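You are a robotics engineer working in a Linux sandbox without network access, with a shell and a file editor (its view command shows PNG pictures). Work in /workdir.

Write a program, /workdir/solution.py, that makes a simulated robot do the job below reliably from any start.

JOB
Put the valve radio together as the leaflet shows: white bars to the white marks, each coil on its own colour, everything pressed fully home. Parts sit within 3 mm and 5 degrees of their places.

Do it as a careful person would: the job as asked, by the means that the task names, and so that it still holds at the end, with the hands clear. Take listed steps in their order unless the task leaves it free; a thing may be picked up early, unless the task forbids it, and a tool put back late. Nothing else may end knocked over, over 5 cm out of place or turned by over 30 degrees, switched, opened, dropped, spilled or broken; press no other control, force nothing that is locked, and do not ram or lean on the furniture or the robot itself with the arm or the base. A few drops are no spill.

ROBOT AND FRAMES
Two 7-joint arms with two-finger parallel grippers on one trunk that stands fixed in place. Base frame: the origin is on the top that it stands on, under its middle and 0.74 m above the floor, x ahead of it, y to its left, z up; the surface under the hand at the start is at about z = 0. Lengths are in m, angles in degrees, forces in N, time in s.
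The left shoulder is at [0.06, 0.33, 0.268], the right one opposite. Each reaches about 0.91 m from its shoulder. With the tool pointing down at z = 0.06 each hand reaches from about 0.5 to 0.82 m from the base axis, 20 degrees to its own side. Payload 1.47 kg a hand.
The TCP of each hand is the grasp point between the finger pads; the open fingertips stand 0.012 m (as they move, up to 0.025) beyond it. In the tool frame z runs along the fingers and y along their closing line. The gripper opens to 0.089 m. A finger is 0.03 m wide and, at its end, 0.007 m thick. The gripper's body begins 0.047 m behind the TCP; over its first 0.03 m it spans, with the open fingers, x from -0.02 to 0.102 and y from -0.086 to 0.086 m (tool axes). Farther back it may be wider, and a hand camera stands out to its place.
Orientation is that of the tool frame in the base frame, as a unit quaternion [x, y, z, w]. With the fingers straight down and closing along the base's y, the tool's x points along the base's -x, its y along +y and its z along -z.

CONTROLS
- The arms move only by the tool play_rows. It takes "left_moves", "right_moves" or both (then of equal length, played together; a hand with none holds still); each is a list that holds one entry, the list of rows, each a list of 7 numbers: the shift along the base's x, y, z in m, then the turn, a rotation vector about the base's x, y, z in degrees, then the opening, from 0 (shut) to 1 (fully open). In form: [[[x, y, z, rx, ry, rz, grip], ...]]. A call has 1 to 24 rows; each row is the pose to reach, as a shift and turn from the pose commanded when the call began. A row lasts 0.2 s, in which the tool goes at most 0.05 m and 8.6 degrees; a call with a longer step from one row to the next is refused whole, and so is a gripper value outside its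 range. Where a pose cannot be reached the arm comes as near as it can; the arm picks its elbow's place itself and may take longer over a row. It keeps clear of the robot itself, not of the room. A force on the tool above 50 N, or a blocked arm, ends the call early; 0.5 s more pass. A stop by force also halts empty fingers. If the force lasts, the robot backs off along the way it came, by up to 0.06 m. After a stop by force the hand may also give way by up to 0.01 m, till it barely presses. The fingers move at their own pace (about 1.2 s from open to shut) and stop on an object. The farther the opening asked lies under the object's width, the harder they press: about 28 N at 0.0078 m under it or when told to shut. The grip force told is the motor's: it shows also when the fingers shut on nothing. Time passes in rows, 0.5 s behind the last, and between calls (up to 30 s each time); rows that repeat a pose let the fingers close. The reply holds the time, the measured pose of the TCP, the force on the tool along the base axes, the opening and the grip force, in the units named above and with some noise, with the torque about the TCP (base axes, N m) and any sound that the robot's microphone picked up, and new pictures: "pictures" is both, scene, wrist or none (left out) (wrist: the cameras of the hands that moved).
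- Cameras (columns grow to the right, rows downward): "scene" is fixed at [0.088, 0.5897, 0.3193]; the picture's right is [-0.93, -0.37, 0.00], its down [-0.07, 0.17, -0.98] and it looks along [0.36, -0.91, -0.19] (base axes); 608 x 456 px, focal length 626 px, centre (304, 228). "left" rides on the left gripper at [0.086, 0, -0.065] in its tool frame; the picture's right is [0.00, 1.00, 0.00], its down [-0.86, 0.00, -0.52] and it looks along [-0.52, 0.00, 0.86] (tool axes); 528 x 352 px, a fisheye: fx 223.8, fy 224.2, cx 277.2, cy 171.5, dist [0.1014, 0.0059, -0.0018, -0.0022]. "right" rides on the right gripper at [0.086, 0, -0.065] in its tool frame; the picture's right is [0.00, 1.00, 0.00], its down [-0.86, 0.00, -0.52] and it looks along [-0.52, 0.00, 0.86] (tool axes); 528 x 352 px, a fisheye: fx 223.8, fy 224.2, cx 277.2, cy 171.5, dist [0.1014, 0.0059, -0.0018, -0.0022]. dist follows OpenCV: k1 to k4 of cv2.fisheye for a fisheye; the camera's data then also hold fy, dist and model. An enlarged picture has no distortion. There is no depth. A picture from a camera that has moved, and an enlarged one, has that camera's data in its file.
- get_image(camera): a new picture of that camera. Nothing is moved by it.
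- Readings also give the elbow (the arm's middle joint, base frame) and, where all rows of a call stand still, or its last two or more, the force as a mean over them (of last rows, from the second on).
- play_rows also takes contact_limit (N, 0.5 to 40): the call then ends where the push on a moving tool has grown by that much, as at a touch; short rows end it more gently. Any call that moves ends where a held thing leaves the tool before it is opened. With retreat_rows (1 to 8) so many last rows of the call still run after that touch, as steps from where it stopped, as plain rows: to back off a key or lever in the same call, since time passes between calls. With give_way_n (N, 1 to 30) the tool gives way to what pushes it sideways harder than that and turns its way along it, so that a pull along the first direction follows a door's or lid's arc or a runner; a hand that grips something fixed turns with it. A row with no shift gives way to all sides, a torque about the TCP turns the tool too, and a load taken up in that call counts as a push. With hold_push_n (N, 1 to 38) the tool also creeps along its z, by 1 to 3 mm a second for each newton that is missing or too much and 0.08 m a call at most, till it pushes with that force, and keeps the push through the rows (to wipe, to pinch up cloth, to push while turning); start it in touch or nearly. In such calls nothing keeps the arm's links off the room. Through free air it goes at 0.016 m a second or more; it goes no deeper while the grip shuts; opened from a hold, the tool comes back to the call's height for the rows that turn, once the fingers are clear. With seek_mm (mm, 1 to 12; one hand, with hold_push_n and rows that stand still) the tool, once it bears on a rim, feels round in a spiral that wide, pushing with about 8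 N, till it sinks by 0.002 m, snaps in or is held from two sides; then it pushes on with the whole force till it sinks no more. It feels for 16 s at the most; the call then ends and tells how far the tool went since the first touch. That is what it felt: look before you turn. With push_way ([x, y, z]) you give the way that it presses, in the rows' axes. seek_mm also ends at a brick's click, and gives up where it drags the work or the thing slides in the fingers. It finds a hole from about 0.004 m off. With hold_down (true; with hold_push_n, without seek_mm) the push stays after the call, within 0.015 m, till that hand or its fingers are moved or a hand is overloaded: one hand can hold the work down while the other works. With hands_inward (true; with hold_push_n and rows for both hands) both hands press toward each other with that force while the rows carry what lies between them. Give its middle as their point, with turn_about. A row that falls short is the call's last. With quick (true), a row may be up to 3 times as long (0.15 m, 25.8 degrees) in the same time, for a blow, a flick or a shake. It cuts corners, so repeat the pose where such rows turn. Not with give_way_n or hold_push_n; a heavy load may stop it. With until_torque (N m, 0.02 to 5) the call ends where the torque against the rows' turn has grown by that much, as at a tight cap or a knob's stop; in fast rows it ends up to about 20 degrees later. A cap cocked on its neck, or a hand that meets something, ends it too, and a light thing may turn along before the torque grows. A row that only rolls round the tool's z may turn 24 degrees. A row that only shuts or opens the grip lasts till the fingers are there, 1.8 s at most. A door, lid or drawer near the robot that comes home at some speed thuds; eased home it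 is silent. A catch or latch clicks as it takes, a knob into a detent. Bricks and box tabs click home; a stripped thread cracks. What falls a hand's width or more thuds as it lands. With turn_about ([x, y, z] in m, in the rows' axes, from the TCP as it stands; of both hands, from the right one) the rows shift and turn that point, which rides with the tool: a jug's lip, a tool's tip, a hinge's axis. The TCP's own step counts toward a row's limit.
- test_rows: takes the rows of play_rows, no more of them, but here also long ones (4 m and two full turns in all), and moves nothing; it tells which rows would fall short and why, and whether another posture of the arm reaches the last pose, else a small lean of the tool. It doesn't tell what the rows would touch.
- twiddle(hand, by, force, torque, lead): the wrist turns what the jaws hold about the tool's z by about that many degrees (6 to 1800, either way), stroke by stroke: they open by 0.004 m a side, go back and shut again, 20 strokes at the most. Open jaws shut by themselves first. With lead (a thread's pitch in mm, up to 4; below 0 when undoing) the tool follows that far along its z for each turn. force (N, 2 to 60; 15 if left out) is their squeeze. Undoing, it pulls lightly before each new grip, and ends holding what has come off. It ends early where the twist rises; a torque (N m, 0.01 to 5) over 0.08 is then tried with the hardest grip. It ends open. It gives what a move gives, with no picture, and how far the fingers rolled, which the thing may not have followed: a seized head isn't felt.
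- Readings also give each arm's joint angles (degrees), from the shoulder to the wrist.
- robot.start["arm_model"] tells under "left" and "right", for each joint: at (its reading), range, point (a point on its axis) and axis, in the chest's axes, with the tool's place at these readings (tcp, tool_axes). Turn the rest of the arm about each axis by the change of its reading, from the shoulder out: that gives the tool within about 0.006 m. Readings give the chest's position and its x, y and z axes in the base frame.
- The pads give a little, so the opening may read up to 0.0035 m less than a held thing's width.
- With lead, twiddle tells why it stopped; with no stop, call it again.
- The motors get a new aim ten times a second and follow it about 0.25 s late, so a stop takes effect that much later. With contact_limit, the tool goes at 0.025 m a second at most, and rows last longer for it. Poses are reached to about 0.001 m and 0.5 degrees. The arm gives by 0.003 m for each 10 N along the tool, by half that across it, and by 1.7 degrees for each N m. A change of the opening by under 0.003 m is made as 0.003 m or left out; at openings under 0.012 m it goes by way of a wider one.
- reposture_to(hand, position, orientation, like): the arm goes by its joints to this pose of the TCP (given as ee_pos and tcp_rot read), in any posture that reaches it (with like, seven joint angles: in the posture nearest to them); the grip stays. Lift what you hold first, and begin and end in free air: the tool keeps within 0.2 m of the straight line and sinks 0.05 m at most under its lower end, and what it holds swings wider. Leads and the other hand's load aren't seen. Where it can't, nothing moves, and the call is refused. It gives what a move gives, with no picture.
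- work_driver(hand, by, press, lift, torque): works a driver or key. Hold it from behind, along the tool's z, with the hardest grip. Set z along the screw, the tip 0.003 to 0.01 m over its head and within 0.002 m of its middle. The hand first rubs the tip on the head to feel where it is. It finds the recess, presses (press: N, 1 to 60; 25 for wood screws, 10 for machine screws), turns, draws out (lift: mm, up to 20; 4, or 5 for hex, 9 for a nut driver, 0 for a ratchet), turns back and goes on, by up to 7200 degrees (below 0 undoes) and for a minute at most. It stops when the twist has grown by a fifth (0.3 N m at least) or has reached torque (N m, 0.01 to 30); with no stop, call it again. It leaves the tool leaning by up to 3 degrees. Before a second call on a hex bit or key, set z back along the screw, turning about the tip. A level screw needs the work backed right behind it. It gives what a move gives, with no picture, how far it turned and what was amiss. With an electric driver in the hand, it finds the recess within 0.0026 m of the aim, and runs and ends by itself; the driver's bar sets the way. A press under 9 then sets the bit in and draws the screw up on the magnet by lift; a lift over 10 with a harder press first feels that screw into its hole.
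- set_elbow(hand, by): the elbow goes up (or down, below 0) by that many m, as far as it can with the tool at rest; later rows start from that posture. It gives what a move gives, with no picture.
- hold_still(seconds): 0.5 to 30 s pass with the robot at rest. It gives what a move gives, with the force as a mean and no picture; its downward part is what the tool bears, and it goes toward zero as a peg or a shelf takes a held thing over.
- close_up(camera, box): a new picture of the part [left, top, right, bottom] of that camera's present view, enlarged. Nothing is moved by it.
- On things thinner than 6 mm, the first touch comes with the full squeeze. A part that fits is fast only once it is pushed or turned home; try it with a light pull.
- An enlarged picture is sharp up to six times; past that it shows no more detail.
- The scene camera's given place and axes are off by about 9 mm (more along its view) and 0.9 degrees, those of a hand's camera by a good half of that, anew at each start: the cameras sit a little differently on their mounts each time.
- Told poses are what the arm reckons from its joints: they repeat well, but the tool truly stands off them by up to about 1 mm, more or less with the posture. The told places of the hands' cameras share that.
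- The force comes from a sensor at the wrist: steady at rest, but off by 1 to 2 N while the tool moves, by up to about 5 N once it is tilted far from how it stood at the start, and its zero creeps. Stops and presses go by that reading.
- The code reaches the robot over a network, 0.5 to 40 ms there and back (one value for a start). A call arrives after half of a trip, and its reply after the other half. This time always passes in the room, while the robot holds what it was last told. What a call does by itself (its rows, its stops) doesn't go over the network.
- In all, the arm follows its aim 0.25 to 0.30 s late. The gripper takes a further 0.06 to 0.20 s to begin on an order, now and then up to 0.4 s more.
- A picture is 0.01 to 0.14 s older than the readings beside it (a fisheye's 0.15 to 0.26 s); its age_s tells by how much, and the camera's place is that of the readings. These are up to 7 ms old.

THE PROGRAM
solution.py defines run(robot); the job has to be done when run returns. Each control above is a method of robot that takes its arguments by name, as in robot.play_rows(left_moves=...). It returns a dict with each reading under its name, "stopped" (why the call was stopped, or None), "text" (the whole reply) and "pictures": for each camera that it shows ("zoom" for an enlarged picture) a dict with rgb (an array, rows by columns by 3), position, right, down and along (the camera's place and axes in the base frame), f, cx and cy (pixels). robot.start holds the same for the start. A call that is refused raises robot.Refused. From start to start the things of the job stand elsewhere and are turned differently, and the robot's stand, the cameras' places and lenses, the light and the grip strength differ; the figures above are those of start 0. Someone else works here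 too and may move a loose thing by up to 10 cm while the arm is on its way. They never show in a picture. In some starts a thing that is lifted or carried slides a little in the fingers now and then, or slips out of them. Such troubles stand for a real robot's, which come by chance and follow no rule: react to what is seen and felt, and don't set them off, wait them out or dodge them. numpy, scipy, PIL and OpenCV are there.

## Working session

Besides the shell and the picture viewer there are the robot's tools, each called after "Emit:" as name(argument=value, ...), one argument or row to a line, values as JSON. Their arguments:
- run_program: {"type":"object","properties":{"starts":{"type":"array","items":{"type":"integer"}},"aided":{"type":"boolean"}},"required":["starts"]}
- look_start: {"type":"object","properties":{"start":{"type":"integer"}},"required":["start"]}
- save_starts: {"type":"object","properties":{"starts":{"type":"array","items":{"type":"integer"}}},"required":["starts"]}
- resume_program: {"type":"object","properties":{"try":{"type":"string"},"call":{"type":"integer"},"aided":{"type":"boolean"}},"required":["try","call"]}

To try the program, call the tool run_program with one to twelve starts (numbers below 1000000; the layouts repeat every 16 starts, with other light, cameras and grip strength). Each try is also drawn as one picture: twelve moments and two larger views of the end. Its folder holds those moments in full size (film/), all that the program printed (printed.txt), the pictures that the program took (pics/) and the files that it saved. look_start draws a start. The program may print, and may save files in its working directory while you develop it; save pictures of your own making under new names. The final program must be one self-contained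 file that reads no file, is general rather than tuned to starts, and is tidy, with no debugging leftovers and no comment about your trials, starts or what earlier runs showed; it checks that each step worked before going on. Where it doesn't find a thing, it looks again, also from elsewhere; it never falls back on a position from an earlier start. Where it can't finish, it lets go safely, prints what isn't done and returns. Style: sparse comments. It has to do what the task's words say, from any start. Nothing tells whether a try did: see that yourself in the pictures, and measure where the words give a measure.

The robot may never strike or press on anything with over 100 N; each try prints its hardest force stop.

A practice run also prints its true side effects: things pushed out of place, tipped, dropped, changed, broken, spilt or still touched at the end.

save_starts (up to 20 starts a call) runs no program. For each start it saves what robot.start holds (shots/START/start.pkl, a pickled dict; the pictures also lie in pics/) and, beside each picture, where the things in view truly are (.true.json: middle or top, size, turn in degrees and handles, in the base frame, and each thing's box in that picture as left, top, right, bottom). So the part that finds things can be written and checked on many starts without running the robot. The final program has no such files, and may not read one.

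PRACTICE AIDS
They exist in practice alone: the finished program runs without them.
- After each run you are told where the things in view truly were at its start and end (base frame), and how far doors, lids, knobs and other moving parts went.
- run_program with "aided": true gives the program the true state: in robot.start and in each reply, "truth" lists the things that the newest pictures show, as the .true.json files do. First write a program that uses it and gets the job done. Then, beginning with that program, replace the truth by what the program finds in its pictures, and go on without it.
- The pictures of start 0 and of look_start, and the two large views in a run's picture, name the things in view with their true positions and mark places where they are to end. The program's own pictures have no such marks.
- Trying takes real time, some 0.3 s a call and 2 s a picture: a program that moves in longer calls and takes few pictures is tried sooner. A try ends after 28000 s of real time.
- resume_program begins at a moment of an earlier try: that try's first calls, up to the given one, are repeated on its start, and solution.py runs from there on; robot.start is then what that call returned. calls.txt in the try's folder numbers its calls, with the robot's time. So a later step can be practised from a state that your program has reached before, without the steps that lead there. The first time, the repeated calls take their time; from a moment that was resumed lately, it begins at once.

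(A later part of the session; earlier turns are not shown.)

View /workdir/v/show.png

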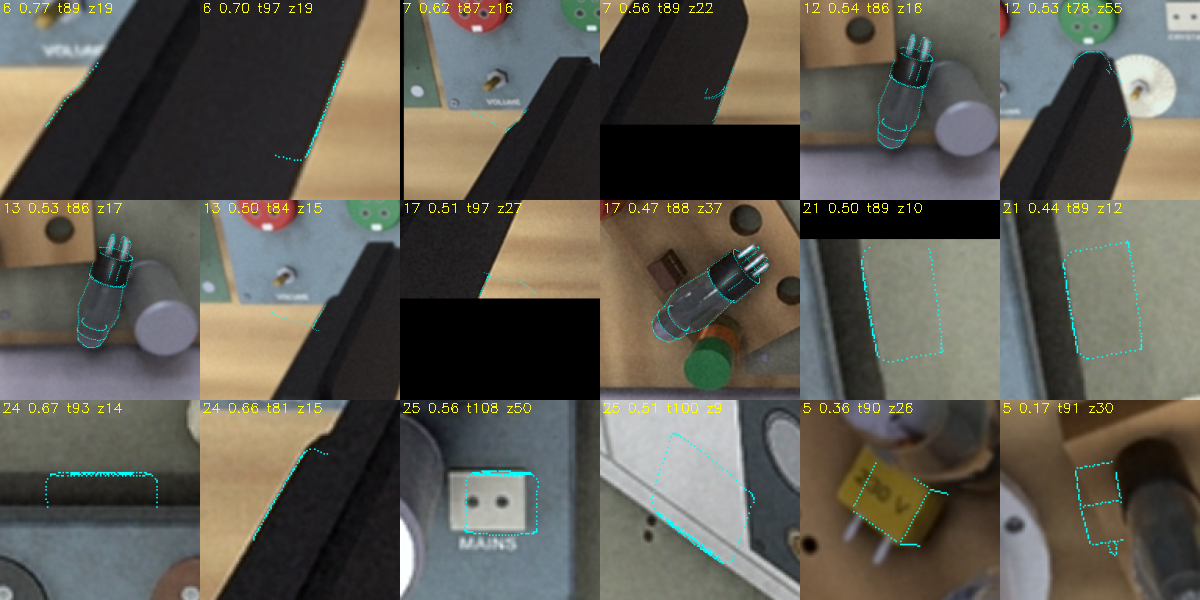

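```bash
cd /workdir && ls && wc -l src/* && cat mk.sh mkf.sh dev/ed.py && ls dev runs | head -150
```

```text
dev
mk.sh
mkf.sh
pics
runs
shots
solution.py
src
src_019
start0
v
   98 src/a_geom.py
  287 src/b_robot.py
   48 src/c_view.py
  175 src/d_shape.py
  179 src/e_fit.py
  145 src/f_find.py
  565 src/g_job.py
   31 src/x_collect.py
   48 src/y_fault.py
   45 src/z_dbg.py
 1621 total
cd /workdir; cat src/[a-w]_*.py src/z_dbg.py > solution.py; python -c "import solution"
cd /workdir; cat src/[a-w]_*.py src/z_dbg.py src/y_fault.py > solution.py
def sub(f,a,b,n=1):
    f='/workdir/src/'+[x for x in __import__('os').listdir('/workdir/src') if x.startswith(f+'_')][0] if len(f)==1 else f
    s=open(f).read(); assert s.count(a)>=1,(f,a); open(f,'w').write(s.replace(a,b) if n==0 else s.replace(a,b,n))
def span(f,a,b,new):
    f='/workdir/src/'+[x for x in __import__('os').listdir('/workdir/src') if x.startswith(f+'_')][0] if len(f)==1 else f
    s=open(f).read(); i=s.index(a); j=s.index(b,i) if b else len(s); open(f,'w').write(s[:i]+new+s[j:])
dev:
XL.pkl
ba.pkl
ba.py
base0.py
base1.py
cal.pkl
d.sh
drift.py
drift2.py
ed.py
fallen.py
found.pkl
h.py
hs.py
kin.py
kin2.py
ls.py
margins.py
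mont.py
sba.py
show.py
show12.py
show2.py
show3.py
show4.py
sum.sh
t1.py
t10.py
t11.py
t12.pkl
t12.py
t12a.pkl
t2.py
t3.py
t4.py
t5.py
t6.py
t7.py
t8.py
t9.py
vis0.py

runs:
002_start0
003_start0
004_start14
005_start0
006_start0
007_start0
008_start0
009_start0
010_start0
011_start0
012_start17
012_start19
013_start16
013_start20
013_start21
013_start22
013_start23
013_start24
013_start25
013_start26
013_start27
013_start29
013_start30
013_start31
014_start0
014_start1
014_start2
015_start3
015_start4
015_start5
015_start6
015_start7
015_start8
016_start5
017_start10
017_start11
017_start3
017_start5
017_start6
017_start9
018_start32
018_start33
018_start34
018_start35
018_start36
018_start37
018_start38
018_start39
018_start40
018_start41
018_start43
018_start46
019_start42
019_start44
019_start45
019_start47
019_start48
019_start51
019_start52
019_start53
019_start54
019_start55
019_start59
019_start62
020_start64
020_start65
020_start66
020_start67
020_start68
020_start69
020_start70
020_start71
020_start72
020_start73
020_start74
020_start75
021_start1001
021_start1003
021_start1004
021_start1005
021_start1006
021_start1013
```

```bash
cd /workdir && cat src/a_geom.py src/b_robot.py
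```

```text
"""Puts the valve radio together with the right arm. Lengths are in mm, angles in degrees."""
from dataclasses import dataclass
from functools import cache
from itertools import product

import cv2
import numpy as np
from numpy.linalg import inv, norm, pinv
from scipy.ndimage import grey_dilation
from scipy.optimize import least_squares
from scipy.spatial.transform import Rotation

X, Y, Z = np.eye(3)
RANDOM = np.random.default_rng(1)


class Trouble(Exception):
    """A step did not work."""


# ---------------------------------------------------------------- geometry

def about(axis, angle):
    return Rotation.from_rotvec(np.multiply.outer(angle, axis), degrees=True).as_matrix()


def pose(place=(0, 0, 0), turn=(0, 0, 0)):
    frame = np.eye(4)
    frame[:3, :3] = Rotation.from_rotvec(turn, degrees=True).as_matrix()
    frame[:3, 3] = place
    return frame


def put(frame, points):
    return np.asarray(points, float) @ frame[:3, :3].T + frame[:3, 3]


def moved(frame, shift=(0, 0, 0), turn=(0, 0, 0)):
    """The frame shifted and turned about its own origin, in base axes."""
    return pose(frame[:3, 3] + shift, turn) @ pose(-frame[:3, 3]) @ frame


def between(a, b):
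    turn = Rotation.from_matrix(b[:3, :3] @ a[:3, :3].T).as_rotvec(degrees=True)
    return b[:3, 3] - a[:3, 3], turn


def heading(vector):
    return np.degrees(np.arctan2(vector[1], vector[0]))


def lean(frame):
    return np.degrees(np.arccos(np.clip(frame[2, 2], -1, 1)))


def unit(vectors):
    return vectors / np.maximum(norm(vectors, axis=-1, keepdims=True), 1e-9)


def corners(low, high):
    return np.array(list(product(*zip(low, high))), float)


def pointing(place, yaw, tilt=0):
    """Fingers down; at yaw 0 the camera is on the -x side, and a positive tilt raises it."""
    return pose(place, yaw * Z) @ pose(turn=(180 + tilt) * Y)


class Solid:
    """A box whose outline is grown by a radius; with no width it is a cylinder."""

    def __init__(self, frame, low, high, radius=0):
        self.frame = frame @ pose(np.add(low, high) / 2)
        self.half = np.subtract(high, low) / 2
        self.radius = radius
        extent = abs(self.frame[:3, :3]) @ (self.half + (radius, radius, 0))
        self.box = self.frame[:3, 3] + [-extent, extent]

    def distance(self, points):
        d = abs((points - self.frame[:3, 3]) @ self.frame[:3, :3]) - self.half
        side = self.join(d[..., 0], d[..., 1]) - self.radius
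        return self.join(side, d[..., 2])

    @staticmethod
    def join(a, b):
        return np.where((a > 0) & (b > 0), np.sqrt(a * a + b * b), np.maximum(a, b))


def distance(solids, points, most=40):
    """How far each point is from the nearest solid, up to a limit."""
    flat, boxes = points.reshape(-1, 3), np.reshape([solid.box for solid in solids], (-1, 2, 3))
    near = (boxes[:, 0] < flat.max(0) + most) & (boxes[:, 1] > flat.min(0) - most)
    nearest = np.full(points.shape[:-1], float(most))
    for i in np.flatnonzero(near.all(1)):
        nearest = np.minimum(nearest, solids[i].distance(points))
    return nearest


# ---------------------------------------------------------------- the robot's shape

OPEN = 89
SHOULDER = np.array([60, -330, 268.])
UPPER, FORE, WRIST = np.array([[52.5, 0, 293], [-77.5, 0, 342.5], [-76, 0, 246.8]])
JOINT_AXES = np.array([Z, Y, Z, Y, Z, Y, Z])
LIMITS = np.array([[-175, -116, -175, -3, -175, -95, -175], [175, 118, 175, 181, 175, 178, 175]])
CAPSULES = [  # link, two ends, radius
    (0, (0, 0, 0), (0, 75, 0), 52), (1, (0, 90, 0), (0, 80, 100), 40),
    (1, (0, 70, 110), (0, 0, 150), 45), (2, (0, 0, 153), (0, 0, 223), 45),
    (2, (52, 0, 293), (52, -70, 293), 48), (3, (0, -85, 0), (-77, -75, 120), 34),
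    (3, (-77, -60, 125), (-77, 0, 125), 43), (4, (0, 0, -210), (0, 0, -140), 42),
    (4, (0, -30, -110), (0, -70, -60), 25), (4, (0, -70, -60), (0, -60, 0), 30),
    (4, (0, -50, 0), (0, 0, 0), 40), (5, (0, 0, 0), (-76, 0, 0), 42),
    (6, (0, 0, -250), (0, 0, -130), 40)]
TRUNK = [Solid(pose(SHOULDER), (0, 0, -268), (0, 0, -215), 82),
         Solid(pose(SHOULDER), (0, 0, -268), (0, 0, 50), 65)]
LENS = pose((86, 0, -65), -31.2 * Y) @ pose(turn=90 * Z)


def fingertip(gap):
    return np.sqrt(55 ** 2 - (gap / 2 - 9) ** 2) - 30


@cache
def hand_points(gap, pitch=7):
    """Points on the skin of the gripper and its camera, in the tool frame."""
    tip, y = fingertip(gap), gap / 2
    swing = 40.15 - np.degrees(np.arcsin((y - 9) / 55))
    _, ky, kz = (0, 35, -91) + about(X, swing) @ (0, 51, 25)
    outlines = [  # x from, x to, y, z
        [(-16, 16, y, tip - 40), (-16, 16, y, tip), (-16, 16, y + 6, tip),
         (-16, 16, y + 6, tip - 40)],
        [(-9, 9, y + 12, tip - 8), (-9, 9, y + 12, tip - 40), (-14, 14, y + 19, tip - 46),
         (-14, 14, y + 32, tip - 60), (-8, 8, ky, kz), (-8, 8, ky, kz - 14), (-8, 8, 50, -100)],
        [(-20, 30, 0, -47), (-20, 30, 40, -47), (-20, 30, 53, -60), (-20, 30, 53, -105),
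         (-37, 37, 37, -130)],
        [(-56, -32, 0, -80), (-56, -32, 16, -80), (-56, -32, 16, -122)],
        [(72, 100, 0, -61), (72, 100, 14, -61), (72, 111, 14, -75), (60, 111, 14, -100),
         (36, 70, 10, -122)]]
    points = []
    for outline in np.array(sum((list(zip(o, o[1:])) for o in outlines), [])):
        for x0, x1, y, z in np.linspace(*outline, int(np.ptp(outline, axis=0).max() / pitch) + 2):
            points += [(x, y, z) for x in np.linspace(x0, x1, int((x1 - x0) / pitch) + 2)]
    return np.unique(np.r_[points, np.multiply(points, (1, -1, 1))].round(1), axis=0)


def fingers(tool, gap):
    tip, y = fingertip(gap), gap / 2
    return [Solid(tool @ pose(turn=side * Z), low, high) for side in (0, 180) for low, high in (
        ((-17, y + 0.3, tip - 42), (17, y + 8, tip + 1)), ((-10, y, tip - 46), (10, y + 13, tip - 6)),
        ((-14, y + 2, -60), (14, y + 32, tip - 42)))]


def links(postures):
    """Axes and origin of each link, for many postures at once."""
    postures = np.atleast_2d(postures) + (0, 0, 0, 0, 0, 0, 180)
    axes, origin, frames = np.eye(3), np.tile(SHOULDER, (len(postures), 1)), []
    steps = 0 * X, 0 * X, UPPER, FORE, 0 * X, WRIST, 0 * X
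    for angle, axis, step in zip(postures.T, JOINT_AXES, steps):
        axes = axes @ about(axis, angle)
        frames.append((axes, origin))
        origin = origin + axes @ step
    return frames


def carried(link, points):
    return points @ link[0].transpose(0, 2, 1) + link[1][:, None]


def slack(postures):
    return np.minimum(postures - LIMITS[0], LIMITS[1] - postures)


def postures_for(tool):
    """Elbow-up joint angles that reach the tool pose, sampled over the last joint."""
    q7 = np.tile(np.arange(-168, 169, 2.), 2)
    branch = np.repeat([1, -1], len(q7) // 2)
    hand = tool[:3, :3] @ about(Z, -180 - q7)
    span = np.einsum('nji,nj->ni', hand, tool[:3, 3] - hand @ WRIST - SHOULDER)
    a, b = norm(UPPER), norm(FORE)
    bend = ((span ** 2).sum(1) - a * a - b * b) / (2 * a * b)
    q4 = np.degrees(np.arccos(bend.clip(-1, 1))) + heading(UPPER[::-2]) - heading(FORE[::-2])
    fore = about(Y, -q4) @ UPPER + FORE
    rise = fore[:, 2] / np.hypot(span[:, 0], span[:, 2])
    q6 = branch * np.degrees(np.arccos(rise.clip(-1, 1))) - heading(span.T[::-2])
    q5 = heading(fore.T) - heading(np.einsum('nij,nj->in', about(Y, q6), span))
    upper = hand @ about(Y, -q6) @ about(Z, -q5) @ about(Y, -q4)
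    side = np.where(upper[:, 2, 0] < 0, 1, -1)
    q = np.c_[heading(side * upper[:, :, 2].T),
              side * np.degrees(np.arccos(upper[:, 2, 2].clip(-1, 1))),
              heading(side * (upper[:, 2] * (-1, 1, 1)).T), q4,
              (q5 + 180) % 360 - 180, (q6 + 180) % 360 - 180, q7]
    good = (abs(bend) < 1) & (abs(rise) < 1) & (abs(q[:, 4]) < 70)
    return q[good & (slack(q).min(1) > 2)]


def follow(posture, goal):
    """The postures that the arm takes by itself on a straight way to the goal."""
    postures, tool = [posture], pose()
    for share in 1 / 5, 1 / 4, 1 / 3, 1 / 2, 1, 1:
        axes, origins = (np.concatenate(column) for column in zip(*links(postures[-1])))
        pivots = np.einsum('nij,nj->ni', axes, JOINT_AXES)
        motions = np.c_[np.radians(np.cross(pivots, origins[6] - origins)), pivots]
        tool[:3] = np.c_[axes[6], origins[6]]
        postures.append(postures[-1] + share * np.concatenate(between(tool, goal)) @ pinv(motions))
    return np.array(postures)


def arm_room(postures, solids, trunk=TRUNK):
    """How far the arm's links stay from the solids, and its wrist from the trunk, for each posture."""
    frames, rooms = links(postures), []
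    for i, a, b, radius in CAPSULES:
        spine = carried(frames[i], np.linspace(a, b, 4))
        rooms.append(distance(solids + trunk * (i > 3), spine, radius + 36).min(1) - radius)
    return np.min(rooms, axis=0)


def hand_room(postures, solids, points):
    """How far points that ride with the tool stay from the solids and the upper arm."""
    frames = links(postures)
    points = carried(frames[6], points)
    room = distance(solids + TRUNK, points).min(1)
    for i, a, b, radius in CAPSULES[:4]:
        centres = carried(frames[i], np.linspace(a, b, 3))
        room = np.minimum(room, norm(points[:, None] - centres[:, :, None], axis=-1).min((1, 2)) - radius)
    return room


def ranked_postures(tool, solids):
    """The postures for a tool pose, each with its cost, the most comfortable first."""
    q = postures_for(tool)
    room = arm_room(q, solids) if len(q) else np.zeros(0)
    cost = (abs(q[:, 4]) / 3 + (np.maximum(0, 35 - room) / 8) ** 2
            + 50 * (np.maximum(0, 1 - slack(q) / (12, 12, 12, 6.5, 12, 12, 22)) ** 2).sum(1))
    return [(q[i], cost[i]) for i in np.argsort(cost) if room[i] > 6]


def best_posture(tool, solids):
    return next(iter(ranked_postures(tool, solids)), (None, np.inf))


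# ---------------------------------------------------------------- moving

class Arm:
    def __init__(self, robot, side):
        self.robot, self.side = robot, side
        self.sounds = ''
        self.read(robot.start)
        self.aim, self.gap, self.clear_height = self.tool, OPEN, self.tool[2, 3]

    def read(self, reply):
        place, turn, self.joints, self.force, torque, width = (
            np.array(reply[f'{self.side}_{name}'])
            for name in ('ee_pos', 'tcp_rot', 'joint angles', 'contact_force', 'ft_torque', 'width'))
        self.tool = pose(place * 1000, Rotation.from_quat(turn).as_rotvec(degrees=True))
        self.torque, self.width = torque * 1000, float(width * 1000)
        self.still = False
        self.sounds += str(reply.get('heard') or '')
        halted = bool(reply['stopped']) or 'out of reach' in reply['text']
        if halted:
            self.aim = self.tool
        return not halted

    def rows(self, goal, step=35):
        shift, turn = between(self.aim, goal)
        count = min(int(max(norm(shift) / step, norm(turn) / 8)) + 1, 23)
        return {f'{self.side}_moves': [[
            [*(k * shift / 1000).tolist(), *(k * turn).tolist(), float(self.gap / OPEN)]
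            for k in np.minimum(np.arange(1, count + 2) / count, 1)]]}

    def line(self, goal, step=35, **options):
        """Goes straight to the goal; false if something stopped it."""
        reply = self.robot.play_rows(**self.rows(goal, step), **options)
        self.aim = goal
        return self.read(reply)

    def go(self, goal, step=35, **options):
        if not self.line(goal, step, **options):
            raise Trouble('the hand was stopped on its way')

    def rise(self):
        """Goes straight up to the height at which the hand last travelled."""
        height, outward = self.clear_height, unit((self.aim[:3, 3] - SHOULDER) * (1, 1, 0))
        for _ in range(4):
            self.shift(np.clip(height - self.aim[2, 3], 0, 24) * Z, 6)
            if self.shift(max(0, height - self.aim[2, 3]) * Z, 20):
                return
            self.shift(2 * outward)
        raise Trouble('the hand cannot rise')

    def ease(self):
        """Takes the push off without lifting."""
        self.shift((self.tool - self.aim)[2, 3] * Z)

    def holds(self):
        self.rest()
        return self.gap == 0 and self.width > 6

    def snapped(self):
        return self.sounds.rfind('snap') > self.sounds.rfind('pop')

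    def shift(self, by, step=35, **options):
        return self.line(moved(self.aim, by), step, **options)

    def reaches(self, goal, solids):
        """Whether the arm gets straight to the goal without touching or swinging its elbow."""
        way = follow(self.joints, goal)
        dbg('  room', arm_room(way, solids, []).min().round(), '\n  slack', slack(way).min().round(1))
        return (arm_room(way, solids, []).min() > 8 and slack(way).min() > 2
                and 'fall short' not in self.robot.test_rows(**self.rows(goal))['text'])

    def grip(self, gap):
        if gap != self.gap:
            self.gap = min(gap, OPEN)
            self.line(self.aim)

    def rest(self):
        if not self.still:
            self.read(self.robot.hold_still(seconds=0.5))
            self.still = True

    def jump(self, tool, posture):
        reply = self.robot.reposture_to(
            hand=self.side, position=(tool[:3, 3] / 1000).tolist(), like=posture.tolist(),
            orientation=Rotation.from_matrix(tool[:3, :3]).as_quat().tolist())
        self.aim, self.clear_height = tool, tool[2, 3]
        dbg('  jump', tool[:3, 3].round(), posture.round(), (reply[f'{self.side}_joint angles'] - posture).round())
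        if not self.read(reply):
            raise Trouble('the arm met something on its way')

    def travel(self, goal, solids, posture, load=np.zeros((0, 3))):
        """Goes through free air by the joints, round whatever is in the way."""
        points = np.r_[hand_points(max(self.gap, self.width), 16), load]
        for attempt in range(6):
            try:
                for stop in self.route(goal, posture, solids, points, direct=not attempt):
                    self.jump(*stop)
                return
            except self.robot.Refused as refusal:
                dbg('  refused', refusal)
                continue
        raise Trouble('no way there')

    def route(self, goal, posture, solids, points, direct):
        def room(q):
            return np.minimum(arm_room(q, solids), hand_room(q, solids, points))

        def free(a, b):
            way = np.linspace(a[1], b[1], int(abs(a[1] - b[1]).max() / 5) + 8)
            axes, places = links(way)[6]
            straight = np.linspace(places[0], places[-1], len(way))
            if (places[:, 2].min() < straight[:, 2].min() - 35
                    or norm(places - straight, axis=1).max() > 170
                    or axes[:, 2, 2].max() > max(-0.75, axes[[0, -1], 2, 2].max() + 0.1)):
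                return False
            rooms = room(way)
            return rooms.min() > min(25, 0.8 * rooms[0] - 1, 0.8 * rooms[-1] - 1, rooms[0] - 1)

        def length(*stops):
            return sum(norm((a[1] - b[1]) * (1, 1, 1, 1, 1, 1, 0.3)) for a, b in zip(stops, stops[1:]))

        start, end = (self.tool, self.joints), (goal, posture)
        if direct and free(start, end):
            return [end]
        stops = []
        for _ in range(120):
            bearing, reach, height, roll = RANDOM.uniform((-80, 170, 210, -160), (60, 380, 380, 160))
            place = SHOULDER * (1, 1, 0) + about(Z, bearing) @ (reach, 0, height)
            tool = pointing(place, bearing + 180 + roll)
            q = best_posture(tool, solids)[0]
            if q is not None and room(q)[0] > 30:
                stops.append((tool, q))
        stops.sort(key=lambda stop: length(start, stop, end))
        firsts = []
        for stop in stops:
            if free(start, stop):
                if free(stop, end):
                    return [stop, end]
                firsts.append(stop)
        pairs = product(firsts, [stop for stop in stops if free(stop, end)])
        for a, b in sorted(pairs, key=lambda pair: length(start, *pair, end))[:200]:
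            if free(a, b):
                return [a, b, end]
        raise Trouble('no free way there')
```

```bash
cd /workdir && cat src/c_view.py src/d_shape.py
```

```text
# ---------------------------------------------------------------- pictures

class View:
    """A picture and its camera; mount corrects the told pose and gain the colours."""

    def __init__(self, picture, mount, gain=1, screens=()):
        self.picture, self.screens = picture, list(screens)
        self.rgb = (picture['rgb'] * gain).astype(np.float32)
        axes = Rotation.from_matrix(np.c_[picture['right'], picture['down'], picture['along']])
        self.told = pose(np.multiply(picture['position'], 1000), axes.as_rotvec(degrees=True))
        self.frame = self.told @ mount
        soft = cv2.GaussianBlur(np.log(self.rgb + 30), (0, 0), 0.9)
        self.slopes = np.gradient(soft, axis=(1, 0))
        gx, gy = self.slopes
        ways = np.dstack([(gx * gx - gy * gy).sum(-1), 2 * (gx * gy).sum(-1)])
        self.grain = 0.002 + 2 * np.percentile(norm(np.dstack(self.slopes), axis=-1), 35)
        ways /= norm(ways, axis=-1, keepdims=True) + 2 * self.grain ** 2
        self.ways = cv2.GaussianBlur(ways, (0, 0), 1.5)  # edge directions, at twice their angle

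    def project(self, points, frame=None):
        lens = self.picture
        x, y, z = np.moveaxis(put(inv(self.frame if frame is None else frame), points), -1, 0)
        scale = 1 / np.maximum(z, 1)
        if lens.get('model') == 'fisheye':
            radius = np.hypot(x, y) + 1e-9
            angle = np.arctan2(radius, z)
            scale = angle * np.polyval([*lens['dist'][::-1], 1], np.minimum(angle, 1.3) ** 2) / radius
        return np.stack([lens['cx'] - 0.5 + lens['f'] * x * scale,
                         lens['cy'] - 0.5 + lens.get('fy', lens['f']) * y * scale], -1)

    def shows(self, pixels):
        return ((pixels > 2) & (pixels < np.array(self.rgb.shape[1::-1]) - 3)).all(-1)

    def sample(self, points):
        return lookup(self.rgb, self.project(points))


def lookup(image, pixels):
    return cv2.remap(image, pixels.astype(np.float32), None, cv2.INTER_CUBIC,
                     borderMode=cv2.BORDER_REPLICATE)


def grid(frame, half_x, half_y, pitch):
    """Points of the frame's xy plane; rows run along x, columns along y."""
    x, y = (np.arange(-round(half / pitch), round(half / pitch) + 1) * pitch for half in (half_x, half_y))
    return put(frame, np.stack(np.broadcast_arrays(x[:, None], y, 0), -1))


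# ---------------------------------------------------------------- the kit

BLACK, BROWN, RED, GREEN = (44, 41, 40), (110, 64, 44), (165, 55, 52), (45, 108, 63)
COPPER, METAL, GOLD, CREAM = (160, 85, 42), (141, 143, 155), (150, 120, 58), (205, 200, 180)
MAROON, YELLOW, WOOD, BLUE = (83, 58, 49), (215, 188, 65), (135, 100, 64), (102, 115, 124)
PAPER = (200, 201, 202)
PINS = [(6, 4.5, 1.6), (6, -4.5, 1.6), (-5, 6.5, 2), (-5, -6.5, 2)]  # x, y, radius


class Shape:
    """Edges (point, tangent, two normals, sharp) and paint (point, normal, colour) of a thing."""

    def __init__(self, *blocks):
        self.blocks = blocks
        *self.half, _, self.height, self.radius = np.max([*blocks, (0,) * 5], axis=0)
        self.edges, self.paint = np.zeros((0, 5, 3)), np.zeros((0, 3, 3))

    def solids(self, frame, grow=0):
        return [Solid(frame, (-x, -y, low - grow), (x, y, high + grow), radius + grow)
                for x, y, low, high, radius in self.blocks]

    def bounds(self, frame, margin):
        side = self.radius + max(self.half) + margin
        return put(frame, corners((-side, -side, -margin), (side, side, self.height + margin)))

    def middle(self, frame):
        return put(frame, self.height / 2 * Z)

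    def lying(self):
        """Frames in which it lies on its side, with its middle over the origin."""
        def settled(tilt, roll):
            frame = pose(turn=tilt * Y) @ pose(-self.height / 2 * Z, roll * Z)
            return moved(frame, -put(frame, self.edges[:, 0])[:, 2].min() * Z)

        return [min((settled(tilt, roll) for tilt in range(80, 91)), key=lambda frame: self.middle(frame)[2])
                for roll in ([0] if self.radius else [0, 90])]

    def on_end(self):
        return [pose(), pose(self.height * Z, 180 * Y)]

    def add(self, name, *columns):
        rows = np.stack(np.broadcast_arrays(*columns), -2).reshape(-1, len(columns), 3)
        setattr(self, name, np.r_[getattr(self, name), rows])

    def turned(self, *profile, centre=(0, 0, 0), step=5):
        """Adds a round body; each row is z, radius, whether it shows as a ring, colour above it."""
        out = about(Z, np.arange(0, 360, step)) @ X
        rings = [centre + z * Z + radius * out for z, radius, *_ in profile]
        normals = [unit(np.cross(np.cross(Z, out), b - a)) for a, b in zip(rings, rings[1:])]
        for (_, _, sharp, colour), a, b, below, above in zip(
                profile, rings, rings[1:], [-Z] + normals, normals):
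            count = int(norm(b[0] - a[0]) / 1.5) + 1
            skin = a + (b - a) * ((np.arange(count) + 0.5) / count)[:, None, None]
            self.add('edges', a, np.cross(Z, out), below, above, sharp)
            self.add('edges', skin, unit(b - a), above @ about(Z, step / 2), above @ about(Z, -step / 2), 0)
            if colour:
                self.add('paint', skin[count // 2 % 2::2, ::3], above[::3], colour)
        return self

    def line(self, a, b, *normals):
        points = np.linspace(a, b, min(int(norm(np.subtract(b, a))), 80) + 2)[1:-1]
        self.add('edges', points, unit(np.subtract(b, a)), normals[0], normals[-1], 1)

    def box(self, low, high, colour):
        centre, half = np.add(low, high) / 2, np.subtract(high, low) / 2
        faces = [X, Y, Z, -X, -Y, -Z]
        for i, a in enumerate(faces):
            u, v = half * faces[i - 1], half * faces[i - 2]
            spots = np.array(list(product(np.linspace(-0.8, 0.8, 6), repeat=2)))
            self.add('paint', centre + half * a + spots @ [u, v], a, colour)
            for b in faces[:i]:
                if not a @ b:
                    middle, reach = centre + half * (a + b), half * np.cross(a, b)
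                    self.line(middle - reach, middle + reach, a, b)
        return self

    def pinned(self, length, pins):
        for x, y, radius in pins:
            self.turned((-length, radius / 3, 0, None), (2 - length, radius, 0, None), (0, radius, 0, None),
                        centre=(x, y, 0), step=30)
        return self

    def barred(self):
        for y in -2.9, 2.9:
            self.line((-15, y, 3), (-15, y, 17), -X)
        return self.pinned(13, PINS)


def valve(colour, height, radius):
    def glass(z, r, sharp=0):
        return 22 + z * (height - 22), r * radius, sharp, None

    shape = Shape((0, 0, 0, 30, 15), (0, 0, 30, 0.69 * height + 2, radius), (0, 0, 30, height, 0.78 * radius))
    shape.turned(glass(0.667, 0.625, 1), glass(0.668, 0))
    return shape.turned(
        (0.2, 13.9, 1, colour), (22, 14.9, 1, None), (22, 13.2, 1, None), glass(0.455, 0.992),
        glass(0.55, 0.935), glass(0.7, 0.74), (height - 12.15, 0.732 * radius, 1, None),
        (height - 4.4, 0.585 * radius, 0, None), (height - 1.1, 0.33 * radius, 0, None),
        (height, 0, 0, None)).barred()


def coil(colour):
    return Shape((0, 0, 0, 56, 15.3)).turned(
        (0.7, 14.85, 1, colour), (19.2, 15.15, 1, COPPER), (37.4, 15.15, 1, colour),
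        (56, 14.85, 1, colour), (56, 8, 1, colour), (56, 0, 0, None)).barred()


def knob(colour, radius):
    return Shape((0, 0, 0, 19, radius)).turned(
        (0, 3.2, 1, colour), (0, radius - 0.15, 1, colour), (17, radius - 0.15, 0, colour), (19, radius - 2.1, 1, colour),
        (19.2, 0.545 * radius, 1, GOLD), (19.3, 0, 0, None))


def can():
    return Shape((0, 0, 0, 73, 22.8)).turned(
        (0, 22.5, 0, None), (5, 22.5, 0, None), (5, 21.6, 0, METAL), (70, 21.6, 1, METAL),
        (73, 19, 1, METAL), (73, 0, 0, None))


def block(colour, x, y, height):
    return Shape((x, y, 0, height, 0)).box((0.5 - x, 0.5 - y, 0.6), (x - 0.5, y - 0.5, height - 0.6), colour)


@dataclass(eq=False)
class Kind:
    name: str
    shape: Shape
    seats: list  # where its foot rests on the chassis when it is home
    slots: list  # where it stands in the rack
    hold: float  # height at which the pads bear
    depth: float  # how far beyond the TCP they do so
    stroke: float  # from first touch to home
    period: int  # turn after which it fits again; 0 if any turn fits


SMALL = Kind('small valve', valve(BLACK, 82, 16.5), [(55, 103, 45), (55, 37, 45), (55, -29, 45)],
             [(31, -93), (31, -33), (31, 93)], 49, 11, 13, 360)
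BIG = Kind('big valve', valve(BROWN, 108, 21), [(55, -99, 45)], [(31, 31)], 61, 12, 13, 360)
RED_COIL = Kind('red coil', coil(RED), [(0, 95, 50)], [(-31, 31)], 46, 12, 13, 360)
GREEN_COIL = Kind('green coil', coil(GREEN), [(0, 18, 50)], [(-31, -93)], 46, 12, 13, 360)
CAN = Kind('can', can(), [(0, 95, 42), (0, 18, 42)], [], 57, 8, 8, 0)
CRYSTAL = Kind('crystal', block(MAROON, 6, 10.5, 29).pinned(10, [(0, -6.25, 1.3), (0, 6.25, 1.3)]),
               [(0, -50, 45)], [(-31, -33)], 24, 17, 10, 180)
PLUG = Kind('plug', block(YELLOW, 8.15, 10.5, 19).pinned(10, [(0, -5, 1.4), (0, 5, 1.4)]),
            [(0, -105, 45)], [(-31, 93)], 12, 17, 10, 180)
BLACK_KNOB = Kind('black knob', knob(BLACK, 19), [(-57, -12, 45.5)], [], 11, 18, 10.5, 0)
CREAM_KNOB = Kind('cream knob', knob(CREAM, 12), [(-57, 92, 45.5), (-57, -98, 45.5)], [],
                  11, 18, 10.5, 0)
KINDS = [SMALL, BIG, RED_COIL, GREEN_COIL, CAN, CRYSTAL, PLUG, BLACK_KNOB, CREAM_KNOB]

RACK = block(WOOD, 56, 120, 20)
LEAFLET = Shape().box((0, -210, -0.2), (297, 210, 0), PAPER)
HOLES = np.array([np.add(seat, (x, y, 0)) for kind in KINDS[:4] for seat in kind.seats for x, y, _ in PINS]
                 + [(0, y, 45) for y in (-43.75, -56.25, -100, -110)]) + 0.2 * Z
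DISCS = ([(*seat, 18.5, BLACK) for seat in SMALL.seats]
         + [(55, -99, 45, 18.5, BROWN), (0, 95, 50, 20, RED), (0, 18, 50, 20, GREEN),
            (-57, -12, 41, 26.4, CREAM)])


def chassis_shape():
    shape = block(BLUE, 85, 135, 40)
    for *top, radius, colour in DISCS:
        chamfer = 2 * (top[2] > 45)
        shape.turned((40 - top[2], radius, 1, None), (-chamfer - 0.1, radius, 0, None),
                     (0, radius - chamfer, 1, colour), (0, 12, 0, None), centre=top)
    for top in CRYSTAL.seats + PLUG.seats:
        shape.box(np.add(top, (-11, -13, -5)), np.add(top, (11, 13, 0)), CREAM)
    for foot in BLACK_KNOB.seats + CREAM_KNOB.seats:
        shape.turned((0, 3, 0, GOLD), (9, 3, 0, GOLD), (10.5, 2, 1, GOLD), (10.5, 0, 0, None), centre=foot)
    return shape


CHASSIS = chassis_shape()
```

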